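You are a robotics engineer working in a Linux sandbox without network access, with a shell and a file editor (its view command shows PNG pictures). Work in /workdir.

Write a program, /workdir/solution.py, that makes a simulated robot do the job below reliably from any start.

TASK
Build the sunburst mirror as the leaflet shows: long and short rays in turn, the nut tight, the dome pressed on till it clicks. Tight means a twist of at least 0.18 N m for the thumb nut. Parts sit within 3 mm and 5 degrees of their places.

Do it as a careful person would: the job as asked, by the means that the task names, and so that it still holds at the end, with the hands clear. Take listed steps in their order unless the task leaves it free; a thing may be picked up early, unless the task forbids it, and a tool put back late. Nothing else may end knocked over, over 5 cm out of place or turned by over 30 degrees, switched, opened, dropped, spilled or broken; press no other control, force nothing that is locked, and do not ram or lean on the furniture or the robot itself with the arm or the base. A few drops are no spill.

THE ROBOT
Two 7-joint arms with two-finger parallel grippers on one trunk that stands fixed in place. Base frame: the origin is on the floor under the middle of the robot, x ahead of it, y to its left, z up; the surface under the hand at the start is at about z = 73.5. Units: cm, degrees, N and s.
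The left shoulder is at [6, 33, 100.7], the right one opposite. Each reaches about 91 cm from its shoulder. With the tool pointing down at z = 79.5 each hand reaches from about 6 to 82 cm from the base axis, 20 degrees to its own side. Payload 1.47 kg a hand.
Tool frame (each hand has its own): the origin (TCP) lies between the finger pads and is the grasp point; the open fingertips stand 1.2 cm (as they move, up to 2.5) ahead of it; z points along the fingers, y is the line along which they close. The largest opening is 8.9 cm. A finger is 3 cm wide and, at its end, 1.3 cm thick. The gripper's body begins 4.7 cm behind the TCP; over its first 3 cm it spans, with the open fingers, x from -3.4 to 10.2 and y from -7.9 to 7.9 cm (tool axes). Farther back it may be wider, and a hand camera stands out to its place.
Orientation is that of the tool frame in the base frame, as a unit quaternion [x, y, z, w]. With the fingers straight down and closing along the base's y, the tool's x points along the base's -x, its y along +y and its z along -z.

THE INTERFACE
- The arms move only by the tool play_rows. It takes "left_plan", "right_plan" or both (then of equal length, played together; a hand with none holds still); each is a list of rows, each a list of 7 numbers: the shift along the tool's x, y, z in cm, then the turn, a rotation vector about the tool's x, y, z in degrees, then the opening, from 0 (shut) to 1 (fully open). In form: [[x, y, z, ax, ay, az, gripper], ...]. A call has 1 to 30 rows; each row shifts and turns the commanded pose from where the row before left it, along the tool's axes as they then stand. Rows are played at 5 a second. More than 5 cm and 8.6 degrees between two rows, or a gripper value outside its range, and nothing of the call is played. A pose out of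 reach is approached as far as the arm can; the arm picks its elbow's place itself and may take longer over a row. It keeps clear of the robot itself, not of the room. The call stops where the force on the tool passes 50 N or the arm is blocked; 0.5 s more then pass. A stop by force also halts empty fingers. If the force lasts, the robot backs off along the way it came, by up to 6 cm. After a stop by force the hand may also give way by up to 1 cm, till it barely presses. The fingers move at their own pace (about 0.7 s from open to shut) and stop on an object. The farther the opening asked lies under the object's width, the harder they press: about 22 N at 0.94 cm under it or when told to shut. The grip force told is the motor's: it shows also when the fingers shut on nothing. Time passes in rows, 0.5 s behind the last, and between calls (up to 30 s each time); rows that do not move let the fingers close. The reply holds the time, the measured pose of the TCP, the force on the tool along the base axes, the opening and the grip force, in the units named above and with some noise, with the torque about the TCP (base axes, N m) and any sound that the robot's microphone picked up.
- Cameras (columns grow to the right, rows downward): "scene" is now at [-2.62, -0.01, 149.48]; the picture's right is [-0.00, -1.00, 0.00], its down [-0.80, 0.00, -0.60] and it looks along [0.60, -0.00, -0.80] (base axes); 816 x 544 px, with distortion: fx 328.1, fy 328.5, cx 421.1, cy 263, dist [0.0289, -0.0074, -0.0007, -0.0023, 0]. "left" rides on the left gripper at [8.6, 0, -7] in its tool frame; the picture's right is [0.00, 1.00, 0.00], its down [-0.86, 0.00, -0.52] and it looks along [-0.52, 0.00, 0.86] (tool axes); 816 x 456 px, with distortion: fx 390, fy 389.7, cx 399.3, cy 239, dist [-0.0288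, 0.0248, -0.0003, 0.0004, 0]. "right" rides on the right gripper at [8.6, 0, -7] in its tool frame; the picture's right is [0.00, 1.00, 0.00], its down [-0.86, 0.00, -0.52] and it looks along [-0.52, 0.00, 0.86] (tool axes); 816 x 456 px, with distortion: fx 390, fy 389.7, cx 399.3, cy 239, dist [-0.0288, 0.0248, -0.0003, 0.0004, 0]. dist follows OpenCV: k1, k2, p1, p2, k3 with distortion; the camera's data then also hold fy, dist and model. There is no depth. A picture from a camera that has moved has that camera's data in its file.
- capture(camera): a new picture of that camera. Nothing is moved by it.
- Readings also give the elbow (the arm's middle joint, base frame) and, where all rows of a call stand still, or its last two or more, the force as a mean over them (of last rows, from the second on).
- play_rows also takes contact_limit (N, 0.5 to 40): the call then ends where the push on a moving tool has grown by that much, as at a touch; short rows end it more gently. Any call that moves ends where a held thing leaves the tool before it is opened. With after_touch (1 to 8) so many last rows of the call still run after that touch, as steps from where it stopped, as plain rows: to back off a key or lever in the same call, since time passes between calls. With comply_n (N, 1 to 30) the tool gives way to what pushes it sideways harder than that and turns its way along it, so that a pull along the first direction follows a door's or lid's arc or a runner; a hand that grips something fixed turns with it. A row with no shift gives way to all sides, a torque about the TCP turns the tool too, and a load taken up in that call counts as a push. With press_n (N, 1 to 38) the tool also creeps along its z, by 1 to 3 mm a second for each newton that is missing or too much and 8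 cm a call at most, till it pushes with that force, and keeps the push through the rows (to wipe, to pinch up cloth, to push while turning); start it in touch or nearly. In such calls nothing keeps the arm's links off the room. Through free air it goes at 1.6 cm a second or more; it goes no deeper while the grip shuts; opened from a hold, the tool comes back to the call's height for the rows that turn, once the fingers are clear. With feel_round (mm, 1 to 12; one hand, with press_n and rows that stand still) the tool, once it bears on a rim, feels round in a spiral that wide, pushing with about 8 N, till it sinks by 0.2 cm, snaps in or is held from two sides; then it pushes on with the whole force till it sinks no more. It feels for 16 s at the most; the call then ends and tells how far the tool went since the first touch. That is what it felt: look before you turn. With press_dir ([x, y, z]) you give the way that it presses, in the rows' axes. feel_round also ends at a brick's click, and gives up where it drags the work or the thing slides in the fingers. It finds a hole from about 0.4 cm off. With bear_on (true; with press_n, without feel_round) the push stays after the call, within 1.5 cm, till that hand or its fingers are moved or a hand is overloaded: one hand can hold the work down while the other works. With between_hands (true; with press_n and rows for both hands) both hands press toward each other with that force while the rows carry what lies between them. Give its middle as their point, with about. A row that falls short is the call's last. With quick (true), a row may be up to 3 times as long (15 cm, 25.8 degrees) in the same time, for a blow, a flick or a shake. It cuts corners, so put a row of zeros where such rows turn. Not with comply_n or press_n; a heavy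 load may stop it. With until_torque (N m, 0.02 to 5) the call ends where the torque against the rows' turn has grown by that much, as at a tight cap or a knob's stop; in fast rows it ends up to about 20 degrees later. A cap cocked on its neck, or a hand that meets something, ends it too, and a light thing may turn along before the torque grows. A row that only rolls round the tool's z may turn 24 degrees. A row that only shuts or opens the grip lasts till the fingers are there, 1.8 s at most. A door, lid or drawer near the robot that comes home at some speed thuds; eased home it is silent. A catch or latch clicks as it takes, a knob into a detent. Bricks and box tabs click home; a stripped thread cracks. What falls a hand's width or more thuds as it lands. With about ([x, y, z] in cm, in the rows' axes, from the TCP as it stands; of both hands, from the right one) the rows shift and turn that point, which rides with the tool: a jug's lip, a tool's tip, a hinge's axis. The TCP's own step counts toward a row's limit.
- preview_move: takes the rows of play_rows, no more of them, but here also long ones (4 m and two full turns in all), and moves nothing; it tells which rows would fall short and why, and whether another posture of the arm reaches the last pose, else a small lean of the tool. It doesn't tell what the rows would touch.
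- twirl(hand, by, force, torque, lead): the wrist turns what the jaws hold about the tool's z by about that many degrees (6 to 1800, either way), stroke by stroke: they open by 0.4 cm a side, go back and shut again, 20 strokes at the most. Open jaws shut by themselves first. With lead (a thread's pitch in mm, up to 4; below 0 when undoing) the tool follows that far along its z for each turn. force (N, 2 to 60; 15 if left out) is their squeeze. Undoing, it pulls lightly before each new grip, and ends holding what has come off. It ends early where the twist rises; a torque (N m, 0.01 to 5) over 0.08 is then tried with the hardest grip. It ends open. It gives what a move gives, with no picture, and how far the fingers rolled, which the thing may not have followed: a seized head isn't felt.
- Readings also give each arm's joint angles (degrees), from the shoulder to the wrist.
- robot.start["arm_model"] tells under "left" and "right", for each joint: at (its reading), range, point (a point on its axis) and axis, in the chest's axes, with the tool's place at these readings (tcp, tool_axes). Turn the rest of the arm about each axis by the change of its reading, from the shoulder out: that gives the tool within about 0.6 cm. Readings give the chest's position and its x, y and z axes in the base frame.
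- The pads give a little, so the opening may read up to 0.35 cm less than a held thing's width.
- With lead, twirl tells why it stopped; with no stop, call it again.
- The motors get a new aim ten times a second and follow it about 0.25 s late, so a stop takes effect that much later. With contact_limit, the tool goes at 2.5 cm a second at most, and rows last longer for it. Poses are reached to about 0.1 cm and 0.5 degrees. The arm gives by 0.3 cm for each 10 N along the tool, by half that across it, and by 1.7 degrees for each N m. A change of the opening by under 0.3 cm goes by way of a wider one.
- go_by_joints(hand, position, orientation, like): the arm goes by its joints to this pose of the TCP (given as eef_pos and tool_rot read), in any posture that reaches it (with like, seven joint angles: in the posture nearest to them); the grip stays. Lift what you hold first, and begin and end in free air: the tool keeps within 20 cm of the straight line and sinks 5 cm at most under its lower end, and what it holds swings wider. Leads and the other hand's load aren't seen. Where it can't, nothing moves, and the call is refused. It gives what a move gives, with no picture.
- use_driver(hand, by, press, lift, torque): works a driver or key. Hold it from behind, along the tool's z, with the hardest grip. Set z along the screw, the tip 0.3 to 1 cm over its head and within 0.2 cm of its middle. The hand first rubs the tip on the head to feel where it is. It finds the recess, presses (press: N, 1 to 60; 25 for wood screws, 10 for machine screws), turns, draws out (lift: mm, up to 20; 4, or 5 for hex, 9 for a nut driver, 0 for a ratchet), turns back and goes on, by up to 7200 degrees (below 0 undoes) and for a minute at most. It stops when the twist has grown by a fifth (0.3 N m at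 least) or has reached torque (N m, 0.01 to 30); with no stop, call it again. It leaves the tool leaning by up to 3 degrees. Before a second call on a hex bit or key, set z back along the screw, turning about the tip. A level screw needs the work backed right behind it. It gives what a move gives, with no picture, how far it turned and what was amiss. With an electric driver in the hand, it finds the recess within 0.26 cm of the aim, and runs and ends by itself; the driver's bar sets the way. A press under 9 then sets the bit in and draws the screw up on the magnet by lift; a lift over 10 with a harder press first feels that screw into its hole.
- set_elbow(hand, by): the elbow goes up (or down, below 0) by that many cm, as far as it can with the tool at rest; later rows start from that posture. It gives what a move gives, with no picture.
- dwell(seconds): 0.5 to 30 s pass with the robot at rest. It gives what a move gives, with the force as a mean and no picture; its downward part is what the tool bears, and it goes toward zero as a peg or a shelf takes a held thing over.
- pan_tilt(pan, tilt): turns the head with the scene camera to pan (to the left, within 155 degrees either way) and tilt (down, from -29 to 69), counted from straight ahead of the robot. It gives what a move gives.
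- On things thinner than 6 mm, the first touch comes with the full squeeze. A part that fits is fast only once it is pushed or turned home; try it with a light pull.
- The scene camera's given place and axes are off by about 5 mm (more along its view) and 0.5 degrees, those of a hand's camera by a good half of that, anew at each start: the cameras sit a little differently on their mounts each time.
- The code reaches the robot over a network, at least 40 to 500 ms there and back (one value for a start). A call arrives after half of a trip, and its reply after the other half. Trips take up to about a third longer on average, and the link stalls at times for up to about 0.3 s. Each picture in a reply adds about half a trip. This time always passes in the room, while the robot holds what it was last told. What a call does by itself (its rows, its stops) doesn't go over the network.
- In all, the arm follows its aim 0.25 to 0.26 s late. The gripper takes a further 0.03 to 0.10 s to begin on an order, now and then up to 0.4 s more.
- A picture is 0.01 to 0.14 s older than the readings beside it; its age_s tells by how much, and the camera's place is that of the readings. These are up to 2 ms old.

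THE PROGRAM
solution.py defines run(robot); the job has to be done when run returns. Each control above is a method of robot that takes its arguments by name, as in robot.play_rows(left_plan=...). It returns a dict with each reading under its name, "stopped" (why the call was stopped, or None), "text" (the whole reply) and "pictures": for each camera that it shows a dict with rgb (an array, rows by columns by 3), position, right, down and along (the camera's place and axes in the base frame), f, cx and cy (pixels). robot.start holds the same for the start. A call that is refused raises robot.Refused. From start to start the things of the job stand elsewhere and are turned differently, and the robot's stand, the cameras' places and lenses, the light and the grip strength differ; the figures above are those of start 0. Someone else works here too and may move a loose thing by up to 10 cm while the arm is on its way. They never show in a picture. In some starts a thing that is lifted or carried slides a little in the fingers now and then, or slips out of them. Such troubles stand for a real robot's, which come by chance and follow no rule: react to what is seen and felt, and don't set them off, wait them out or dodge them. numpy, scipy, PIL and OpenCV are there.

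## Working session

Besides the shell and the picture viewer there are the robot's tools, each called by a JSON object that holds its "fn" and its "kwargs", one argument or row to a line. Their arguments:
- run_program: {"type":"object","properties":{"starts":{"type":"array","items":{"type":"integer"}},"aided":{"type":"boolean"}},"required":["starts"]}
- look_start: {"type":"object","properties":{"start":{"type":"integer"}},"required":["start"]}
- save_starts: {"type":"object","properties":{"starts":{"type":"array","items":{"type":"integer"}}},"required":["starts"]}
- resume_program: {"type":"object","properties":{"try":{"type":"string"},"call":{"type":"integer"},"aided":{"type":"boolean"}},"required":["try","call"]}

Start 0 reads:
clock: 0.0
left_eef_pos: [43.89, 14.69, 102.41]
left_tool_rot: [0.0, 1.0, 0.0, 0.0]
left_ft_force: [0.2, 0.8, 0.5]
left_torque: [0.02, 0.02, 0.03]
left_opening: 8.9
left_finger_force: 0.2
left_joint angles: [40.1, -11.4, -13.1, 119.3, -2.7, 71.8, -151.9]
left_elbow: [6.15, 34.32, 130.26]
right_eef_pos: [41.63, -20.22, 106.9]
right_tool_rot: [0.0, 1.0, 0.0, 0.0]
right_ft_force: [0.4, -0.5, 0.4]
right_torque: [-0.03, -0.02, -0.02]
right_opening: 8.92
right_finger_force: 0.1
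right_joint angles: [80.3, -31.7, -46.1, 118.8, -22.4, 84.8, -139.1]
right_elbow: [7.7, -45.74, 127.59]
chest position: [-0.01, -0.0, 100.7]
chest axes: [[1.0, 0.0004, 0.0], [-0.0004, 1.0, 0.0], [0.0, 0.0, 1.0]]
head pan, tilt: [-0.1, 53.4]
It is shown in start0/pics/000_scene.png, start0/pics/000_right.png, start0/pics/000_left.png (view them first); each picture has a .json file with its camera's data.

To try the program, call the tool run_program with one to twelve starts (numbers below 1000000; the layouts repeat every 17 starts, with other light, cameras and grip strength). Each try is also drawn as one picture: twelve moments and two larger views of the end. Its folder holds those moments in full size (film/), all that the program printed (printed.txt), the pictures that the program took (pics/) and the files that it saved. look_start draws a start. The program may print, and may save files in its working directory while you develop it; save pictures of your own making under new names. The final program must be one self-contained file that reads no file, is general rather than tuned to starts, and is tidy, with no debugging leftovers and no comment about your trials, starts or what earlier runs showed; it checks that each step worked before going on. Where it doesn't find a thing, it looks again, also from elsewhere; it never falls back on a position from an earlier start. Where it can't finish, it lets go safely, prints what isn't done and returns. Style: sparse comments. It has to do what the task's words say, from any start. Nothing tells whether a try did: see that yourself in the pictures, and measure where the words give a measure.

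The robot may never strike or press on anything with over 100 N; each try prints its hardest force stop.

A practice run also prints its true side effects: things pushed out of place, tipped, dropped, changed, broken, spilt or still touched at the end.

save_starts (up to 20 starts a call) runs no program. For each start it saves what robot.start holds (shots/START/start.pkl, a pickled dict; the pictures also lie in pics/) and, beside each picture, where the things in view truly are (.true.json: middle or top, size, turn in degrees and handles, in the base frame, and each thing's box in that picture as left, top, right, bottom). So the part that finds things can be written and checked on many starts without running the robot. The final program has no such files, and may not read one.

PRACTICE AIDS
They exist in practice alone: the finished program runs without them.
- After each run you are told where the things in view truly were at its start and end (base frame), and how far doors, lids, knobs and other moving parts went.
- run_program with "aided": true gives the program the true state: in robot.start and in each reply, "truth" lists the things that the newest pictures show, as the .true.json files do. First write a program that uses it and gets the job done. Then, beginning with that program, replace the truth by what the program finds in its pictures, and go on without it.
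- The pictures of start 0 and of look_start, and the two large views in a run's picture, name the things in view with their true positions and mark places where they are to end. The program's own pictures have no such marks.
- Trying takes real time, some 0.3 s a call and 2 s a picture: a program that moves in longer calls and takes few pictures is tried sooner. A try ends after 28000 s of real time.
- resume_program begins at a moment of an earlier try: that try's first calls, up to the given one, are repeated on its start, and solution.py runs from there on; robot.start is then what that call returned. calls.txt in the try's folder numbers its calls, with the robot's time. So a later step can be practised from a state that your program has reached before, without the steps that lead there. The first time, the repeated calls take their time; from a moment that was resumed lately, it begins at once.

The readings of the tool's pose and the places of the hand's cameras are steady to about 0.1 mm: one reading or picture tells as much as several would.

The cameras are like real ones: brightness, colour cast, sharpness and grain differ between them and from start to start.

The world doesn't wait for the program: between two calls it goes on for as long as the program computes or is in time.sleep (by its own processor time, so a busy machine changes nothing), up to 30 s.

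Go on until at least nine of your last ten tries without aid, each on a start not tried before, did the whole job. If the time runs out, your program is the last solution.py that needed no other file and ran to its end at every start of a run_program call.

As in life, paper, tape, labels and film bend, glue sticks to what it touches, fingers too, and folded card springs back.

```bash
cd /workdir; ls -laR . | head -60; cat start0/pics/*.json; nproc; free -g; python3 -c "import cv2, scipy, numpy, sys; print(cv2.__version__, scipy.__version__, numpy.__version__, sys.version)"
```

```text
.:
total 16
drwxr-xr-x  4 agent agent 4096 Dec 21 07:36 .
drwxr-xr-x 22 root  root  4096 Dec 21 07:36 ..
drwxr-xr-x  2 agent agent 4096 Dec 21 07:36 pics
drwxr-xr-x  3 agent agent 4096 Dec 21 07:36 start0

./pics:
total 8
drwxr-xr-x 2 agent agent 4096 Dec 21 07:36 .
drwxr-xr-x 4 agent agent 4096 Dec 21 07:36 ..

./start0:
total 12
drwxr-xr-x 3 agent agent 4096 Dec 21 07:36 .
drwxr-xr-x 4 agent agent 4096 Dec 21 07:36 ..
drwxr-xr-x 2 agent agent 4096 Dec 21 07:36 pics

./start0/pics:
total 1484
drwxr-xr-x 2 agent agent   4096 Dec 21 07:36 .
drwxr-xr-x 3 agent agent   4096 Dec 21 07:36 ..
-rw-r--r-- 1 agent agent    269 Jan  1  1970 000_left.json
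-rw-r--r-- 1 agent agent 449372 Jan  1  1970 000_left.png
-rw-r--r-- 1 agent agent    274 Jan  1  1970 000_right.json
-rw-r--r-- 1 agent agent 476887 Jan  1  1970 000_right.png
-rw-r--r-- 1 agent agent    274 Jan  1  1970 000_scene.json
-rw-r--r-- 1 agent agent 569233 Jan  1  1970 000_scene.png
{"position": [35.29, 14.64, 109.46], "right": [-0.001, 1.0, -0.0014], "down": [0.856, 0.0016, 0.517], "along": [0.517, -0.0006, -0.856], "f": 390.0, "cx": 399.3, "cy": 239.0, "fy": 389.7, "dist": [-0.0288, 0.0248, -0.0003, 0.0004, 0], "model": "radial", "age_s": 0.023}{"position": [33.02, -20.23, 113.9], "right": [-0.0009, 1.0, -0.0016], "down": [0.8555, 0.0015, 0.5176], "along": [0.5176, -0.0008, -0.8555], "f": 390.0, "cx": 399.3, "cy": 239.0, "fy": 389.7, "dist": [-0.0288, 0.0248, -0.0003, 0.0004, 0], "model": "radial", "age_s": 0.017}{"position": [-2.62, -0.01, 149.48], "right": [-0.0014, -1.0, 0.0], "down": [-0.8027, 0.0011, -0.5964], "along": [0.5964, -0.0008, -0.8027], "f": 328.1, "cx": 421.1, "cy": 263.0, "fy": 328.5, "dist": [0.0289, -0.0074, -0.0007, -0.0023, 0], "model": "radial", "age_s": 0.018}2
               total        used        free      shared  buff/cache   available
Mem:               3           0           3           0           0           3
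Swap:              0           0           0
4.12.0 1.16.1 2.3.5 3.13.15 (main, Aug  5 2026, 12:25:43) [GCC 15.3.0]
```

View /workdir/start0/pics/000_scene.png

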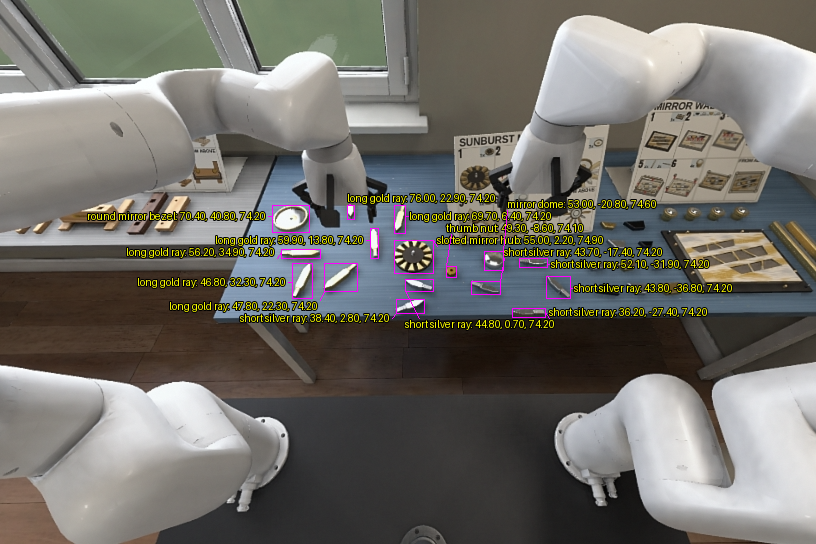

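View /workdir/start0/pics/000_right.png

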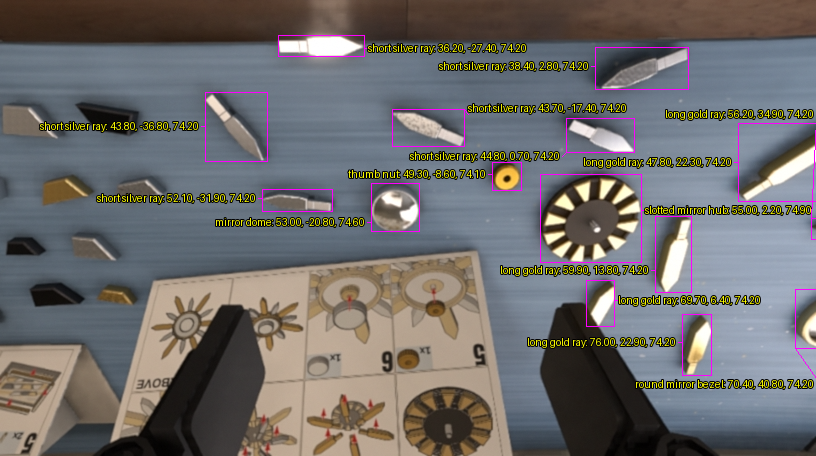

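View /workdir/start0/pics/000_left.png

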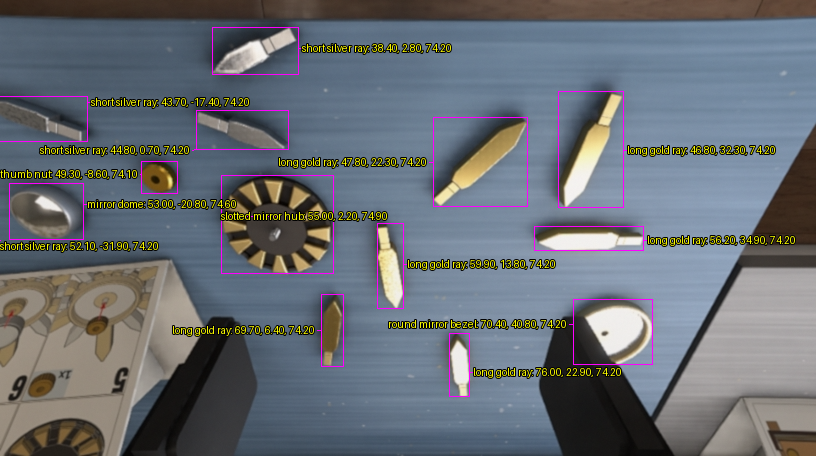

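{"fn": "save_starts", "kwargs": {
  "starts": [0,1,2,3,4,5,6,7,8,9,10,11,12,13,14,15,16]
}}

```text
shots/0: start.pkl, pics/000_scene.true.json, pics/000_right.true.json, pics/000_left.true.json
shots/1: start.pkl, pics/000_scene.true.json, pics/000_right.true.json, pics/000_left.true.json
shots/2: start.pkl, pics/000_scene.true.json, pics/000_right.true.json, pics/000_left.true.json
shots/3: start.pkl, pics/000_scene.true.json, pics/000_right.true.json, pics/000_left.true.json
shots/4: start.pkl, pics/000_scene.true.json, pics/000_right.true.json, pics/000_left.true.json
shots/5: start.pkl, pics/000_scene.true.json, pics/000_right.true.json, pics/000_left.true.json
shots/6: start.pkl, pics/000_scene.true.json, pics/000_right.true.json, pics/000_left.true.json
shots/7: start.pkl, pics/000_scene.true.json, pics/000_right.true.json, pics/000_left.true.json
shots/8: start.pkl, pics/000_scene.true.json, pics/000_right.true.json, pics/000_left.true.json
shots/9: start.pkl, pics/000_scene.true.json, pics/000_right.true.json, pics/000_left.true.json
shots/10: start.pkl, pics/000_scene.true.json, pics/000_right.true.json, pics/000_left.true.json
shots/11: start.pkl, pics/000_scene.true.json, pics/000_right.true.json, pics/000_left.true.json
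shots/12: start.pkl, pics/000_scene.true.json, pics/000_right.true.json, pics/000_left.true.json
shots/13: start.pkl, pics/000_scene.true.json, pics/000_right.true.json, pics/000_left.true.json
shots/14: start.pkl, pics/000_scene.true.json, pics/000_right.true.json, pics/000_left.true.json
shots/15: start.pkl, pics/000_scene.true.json, pics/000_right.true.json, pics/000_left.true.json
shots/16: start.pkl, pics/000_scene.true.json, pics/000_right.true.json, pics/000_left.true.json
```

```bash
cd /workdir; ls -R shots/0; cat shots/0/pics/000_scene.true.json; python3 -c "
import pickle
s=pickle.load(open('shots/0/start.pkl','rb'))
for k,v in s.items():
    if k=='pictures':
        for c,p in v.items(): print(c,{a:(b if a!='rgb' else b.shape) for a,b in p.items()})
    else: print(k, repr(v))
"
```

```text
shots/0:
pics
start.pkl

shots/0/pics:
000_left.json
000_left.png
000_left.true.json
000_right.json
000_right.png
000_right.true.json
000_scene.json
000_scene.png
000_scene.true.json
{"time_s": 0.0, "things": [{"name": "slotted mirror hub", "centre": [55.0, 2.2, 74.9], "size": [11.2, 11.2, 2.8], "yaw": -81.0, "tilt": 0, "foot_top_z": [73.5, 76.2], "box": [394, 240, 433, 273]}, {"name": "long gold ray", "centre": [59.9, 13.8, 74.2], "size": [10.9, 2.1, 1.4], "yaw": 8.0, "tilt": 0, "foot_top_z": [73.5, 74.9], "box": [370, 228, 378, 258]}, {"name": "short silver ray", "centre": [43.7, -17.4, 74.2], "size": [7.7, 1.7, 1.4], "yaw": -112.0, "tilt": 0, "foot_top_z": [73.5, 74.9], "box": [471, 281, 500, 294]}, {"name": "long gold ray", "centre": [47.8, 22.3, 74.2], "size": [10.9, 2.1, 1.4], "yaw": 136.0, "tilt": 0, "foot_top_z": [73.5, 74.9], "box": [324, 263, 357, 291]}, {"name": "short silver ray", "centre": [43.8, -36.8, 74.2], "size": [7.7, 1.7, 1.4], "yaw": 32.0, "tilt": 0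, "foot_top_z": [73.5, 74.9], "box": [546, 276, 570, 298]}, {"name": "long gold ray", "centre": [46.8, 32.3, 74.2], "size": [10.9, 2.1, 1.4], "yaw": -11.0, "tilt": 0, "foot_top_z": [73.5, 74.9], "box": [292, 263, 312, 298]}, {"name": "short silver ray", "centre": [36.2, -27.4, 74.2], "size": [7.7, 1.7, 1.4], "yaw": 90.0, "tilt": 0, "foot_top_z": [73.5, 74.9], "box": [512, 308, 545, 317]}, {"name": "long gold ray", "centre": [56.2, 34.9, 74.2], "size": [10.9, 2.1, 1.4], "yaw": -89.0, "tilt": 0, "foot_top_z": [73.5, 74.9], "box": [281, 249, 320, 258]}, {"name": "short silver ray", "centre": [44.8, 0.7, 74.2], "size": [7.7, 1.7, 1.4], "yaw": 69.0, "tilt": 0, "foot_top_z": [73.5, 74.9], "box": [405, 279, 433, 291]}, {"name": "long gold ray", "centre": [69.7, 6.4, 74.2], "size": [10.9, 2.1, 1.4], "yaw": 170.0, "tilt": 0, "foot_top_z": [73.5, 74.9], "box": [394, 205, 405, 233]}, {"name": "short silver ray", "centre": [38.4, 2.8, 74.2], "size": [7.7, 1.7, 1.4], "yaw": -68.0, "tilt": 0, "foot_top_z": [73.5, 74.9], "box": [396, 299, 424, 313]}, {"name": "long gold ray", "centre": [76.0, 22.9, 74.2], "size": [10.9, 2.1, 1.4], "yaw": -171.0, "tilt": 0, "foot_top_z": [73.5, 74.9], "box": [347, 205, 354, 219]}, {"name": "short silver ray", "centre": [52.1, -31.9, 74.2], "size": [7.7, 1.7, 1.4], "yaw": -98.0, "tilt": 0, "foot_top_z": [73.5, 74.9], "box": [519, 258, 547, 267]}, {"name": "round mirror bezel", "centre": [70.4, 40.8, 74.2], "size": [10.6, 10.6, 1.4], "yaw": -119.0, "tilt": 0, "foot_top_z": [73.5, 74.9], "box": [272, 205, 309, 232]}, {"name": "thumb nut", "centre": [49.3, -8.6, 74.1], "size": [3.0, 3.0, 1.2], "yaw": 120.0, "tilt": 0, "foot_top_z": [73.5, 74.7], "box": [446, 266, 456, 277]}, {"name": "mirror dome", "centre": [53.0, -20.8, 74.6], "size": [5.5, 5.5, 2.3], "yaw":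 110.0, "tilt": 0, "foot_top_z": [73.5, 75.8], "box": [484, 251, 503, 270]}]}stopped None
text 'clock: 0.0\nleft_eef_pos: [43.89, 14.69, 102.41]\nleft_tool_rot: [0.0, 1.0, 0.0, 0.0]\nleft_ft_force: [0.2, 0.8, 0.5]\nleft_torque: [0.02, 0.02, 0.03]\nleft_opening: 8.9\nleft_finger_force: 0.2\nleft_joint angles: [40.1, -11.4, -13.1, 119.3, -2.7, 71.8, -151.9]\nleft_elbow: [6.15, 34.32, 130.26]\nright_eef_pos: [41.63, -20.22, 106.9]\nright_tool_rot: [0.0, 1.0, 0.0, 0.0]\nright_ft_force: [0.4, -0.5, 0.4]\nright_torque: [-0.03, -0.02, -0.02]\nright_opening: 8.92\nright_finger_force: 0.1\nright_joint angles: [80.3, -31.7, -46.1, 118.8, -22.4, 84.8, -139.1]\nright_elbow: [7.7, -45.74, 127.59]\nchest position: [-0.01, -0.0, 100.7]\nchest axes: [[1.0, 0.0004, 0.0], [-0.0004, 1.0, 0.0], [0.0, 0.0, 1.0]]\nhead pan, tilt: [-0.1, 53.4]'
clock 0.0
left_eef_pos [43.89, 14.69, 102.41]
left_tool_rot [0.0, 1.0, 0.0, 0.0]
left_ft_force [0.2, 0.8, 0.5]
left_torque [0.02, 0.02, 0.03]
left_opening 8.9
left_finger_force 0.2
left_joint angles [40.1, -11.4, -13.1, 119.3, -2.7, 71.8, -151.9]
left_elbow [6.15, 34.32, 130.26]
right_eef_pos [41.63, -20.22, 106.9]
right_tool_rot [0.0, 1.0, 0.0, 0.0]
right_ft_force [0.4, -0.5, 0.4]
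right_torque [-0.03, -0.02, -0.02]
right_opening 8.92
right_finger_force 0.1
right_joint angles [80.3, -31.7, -46.1, 118.8, -22.4, 84.8, -139.1]
right_elbow [7.7, -45.74, 127.59]
chest position [-0.01, -0.0, 100.7]
chest axes [[1.0, 0.0004, 0.0], [-0.0004, 1.0, 0.0], [0.0, 0.0, 1.0]]
head pan, tilt [-0.1, 53.4]
scene {'position': array([-2.6200e+00, -1.0000e-02,  1.4948e+02]), 'right': array([-0.0014, -1.    ,  0.    ]), 'down': array([-0.8027,  0.0011, -0.5964]), 'along': array([ 5.964e-01, -8.000e-04, -8.027e-01]), 'f': 328.1, 'cx': 421.1, 'cy': 263.0, 'fy': 328.5, 'dist': array([ 0.0289, -0.0074, -0.0007, -0.0023,  0.    ]), 'model': 'radial', 'age_s': 0.018, 'rgb': (544, 816, 3)}
right {'position': array([ 33.02, -20.23, 113.9 ]), 'right': array([-9.0e-04,  1.0e+00, -1.6e-03]), 'down': array([0.8555, 0.0015, 0.5176]), 'along': array([ 5.176e-01, -8.000e-04, -8.555e-01]), 'f': 390.0, 'cx': 399.3, 'cy': 239.0, 'fy': 389.7, 'dist': array([-0.0288,  0.0248, -0.0003,  0.0004,  0.    ]), 'model': 'radial', 'age_s': 0.017, 'rgb': (456, 816, 3)}
left {'position': array([ 35.29,  14.64, 109.46]), 'right': array([-0.001 ,  1.    , -0.0014]), 'down': array([0.856 , 0.0016, 0.517 ]), 'along': array([ 5.17e-01, -6.00e-04, -8.56e-01]), 'f': 390.0, 'cx': 399.3, 'cy': 239.0, 'fy': 389.7, 'dist': array([-0.0288,  0.0248, -0.0003,  0.0004,  0.    ]), 'model': 'radial', 'age_s': 0.023, 'rgb': (456, 816, 3)}
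arm_model {'left': {'at': [40.07, -11.37, -13.06, 119.29, -2.68, 71.8, -151.88], 'range': [[-175.0, 175.0], [-116.0, 118.0], [-175.0, 175.0], [-3.0, 181.0], [-175.0, 175.0], [-95.0, 178.0], [-175.0, 175.0]], 'point': [[6.0, 33.0, 0.0], [6.0, 33.0, 0.0], [1.58, 36.72, 28.73], [6.18, 34.4, 29.73], [37.19, 18.25, 26.4], [37.19, 18.25, 26.4], [43.89, 14.67, 16.7]], 'axis': [[0.0, 0.0, -1.0], [0.6438, 0.7652, 0.0], [0.1508, -0.1269, -0.9804], [0.4576, 0.888, -0.0445], [-0.838, 0.4475, 0.3122], [0.471, 0.8821, 0.0], [-0.0001, 0.0001, 1.0]], 'slides': [False, False, False, False, False, False, False], 'tcp': [43.89, 14.67, 1.72], 'tool_axes': [[-1.0, -0.0004, -0.0001], [-0.0004, 1.0, -0.0001], [0.0001, -0.0001, -1.0]]}, 'right': {'at': [80.28, -31.7, -46.13, 118.79, -22.39, 84.77, -139.09], 'range': [[-175.0, 175.0], [-116.0, 118.0], [-175.0, 175.0], [-3.0, 181.0], [-175.0, 175.0], [-95.0, 178.0], [-175.0, 175.0]], 'point': [[6.0, -33.0, 0.0], [6.0, -33.0, 0.0], [3.4, -48.17, 24.93], [7.65, -45.76, 26.84], [35.85, -25.23, 30.88], [35.85, -25.23, 30.88], [41.6, -20.25, 21.18]], 'axis': [[0.0, 0.0, 1.0], [-0.9856, 0.1688, 0.0], [-0.0887, -0.5179, 0.8508], [-0.5796, 0.7215, 0.3788], [0.7527, 0.6522, -0.0906], [-0.6549, 0.7557, -0.0006], [0.0007, -0.0002, -1.0]], 'slides': [False, False, False, False, False, False, False], 'tcp': [41.61, -20.25, 6.2], 'tool_axes': [[-1.0, 0.0, -0.0007], [0.0, 1.0, -0.0002], [0.0007, -0.0002, -1.0]]}}
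```

```bash
cd /workdir; mkdir -p tmp; python3 -c "
import cv2, numpy as np, pickle
ims=[]
for i in range(17):
    s=pickle.load(open(f'shots/{i}/start.pkl','rb'))
    im=s['pictures']['scene']['rgb'][60:400,100:750,::-1].copy()
    cv2.putText(im,str(i),(5,25),0,0.9,(0,0,255),2)
    ims.append(im)
ims.append(np.zeros_like(ims[0]))
for k in range(3):
    cv2.imwrite(f'tmp/m{k}.png',np.vstack([np.hstack(ims[k*6+2*r:k*6+2*r+2]) for r in range(3)]))
s=pickle.load(open(f'shots/0/start.pkl','rb'))
im=s['pictures']['right']['rgb'][::-1,::-1,::-1]
cv2.imwrite('tmp/a.png',cv2.resize(im,None,fx=2,fy=2,interpolation=cv2.INTER_CUBIC))
"
```

```text
(no output)
```

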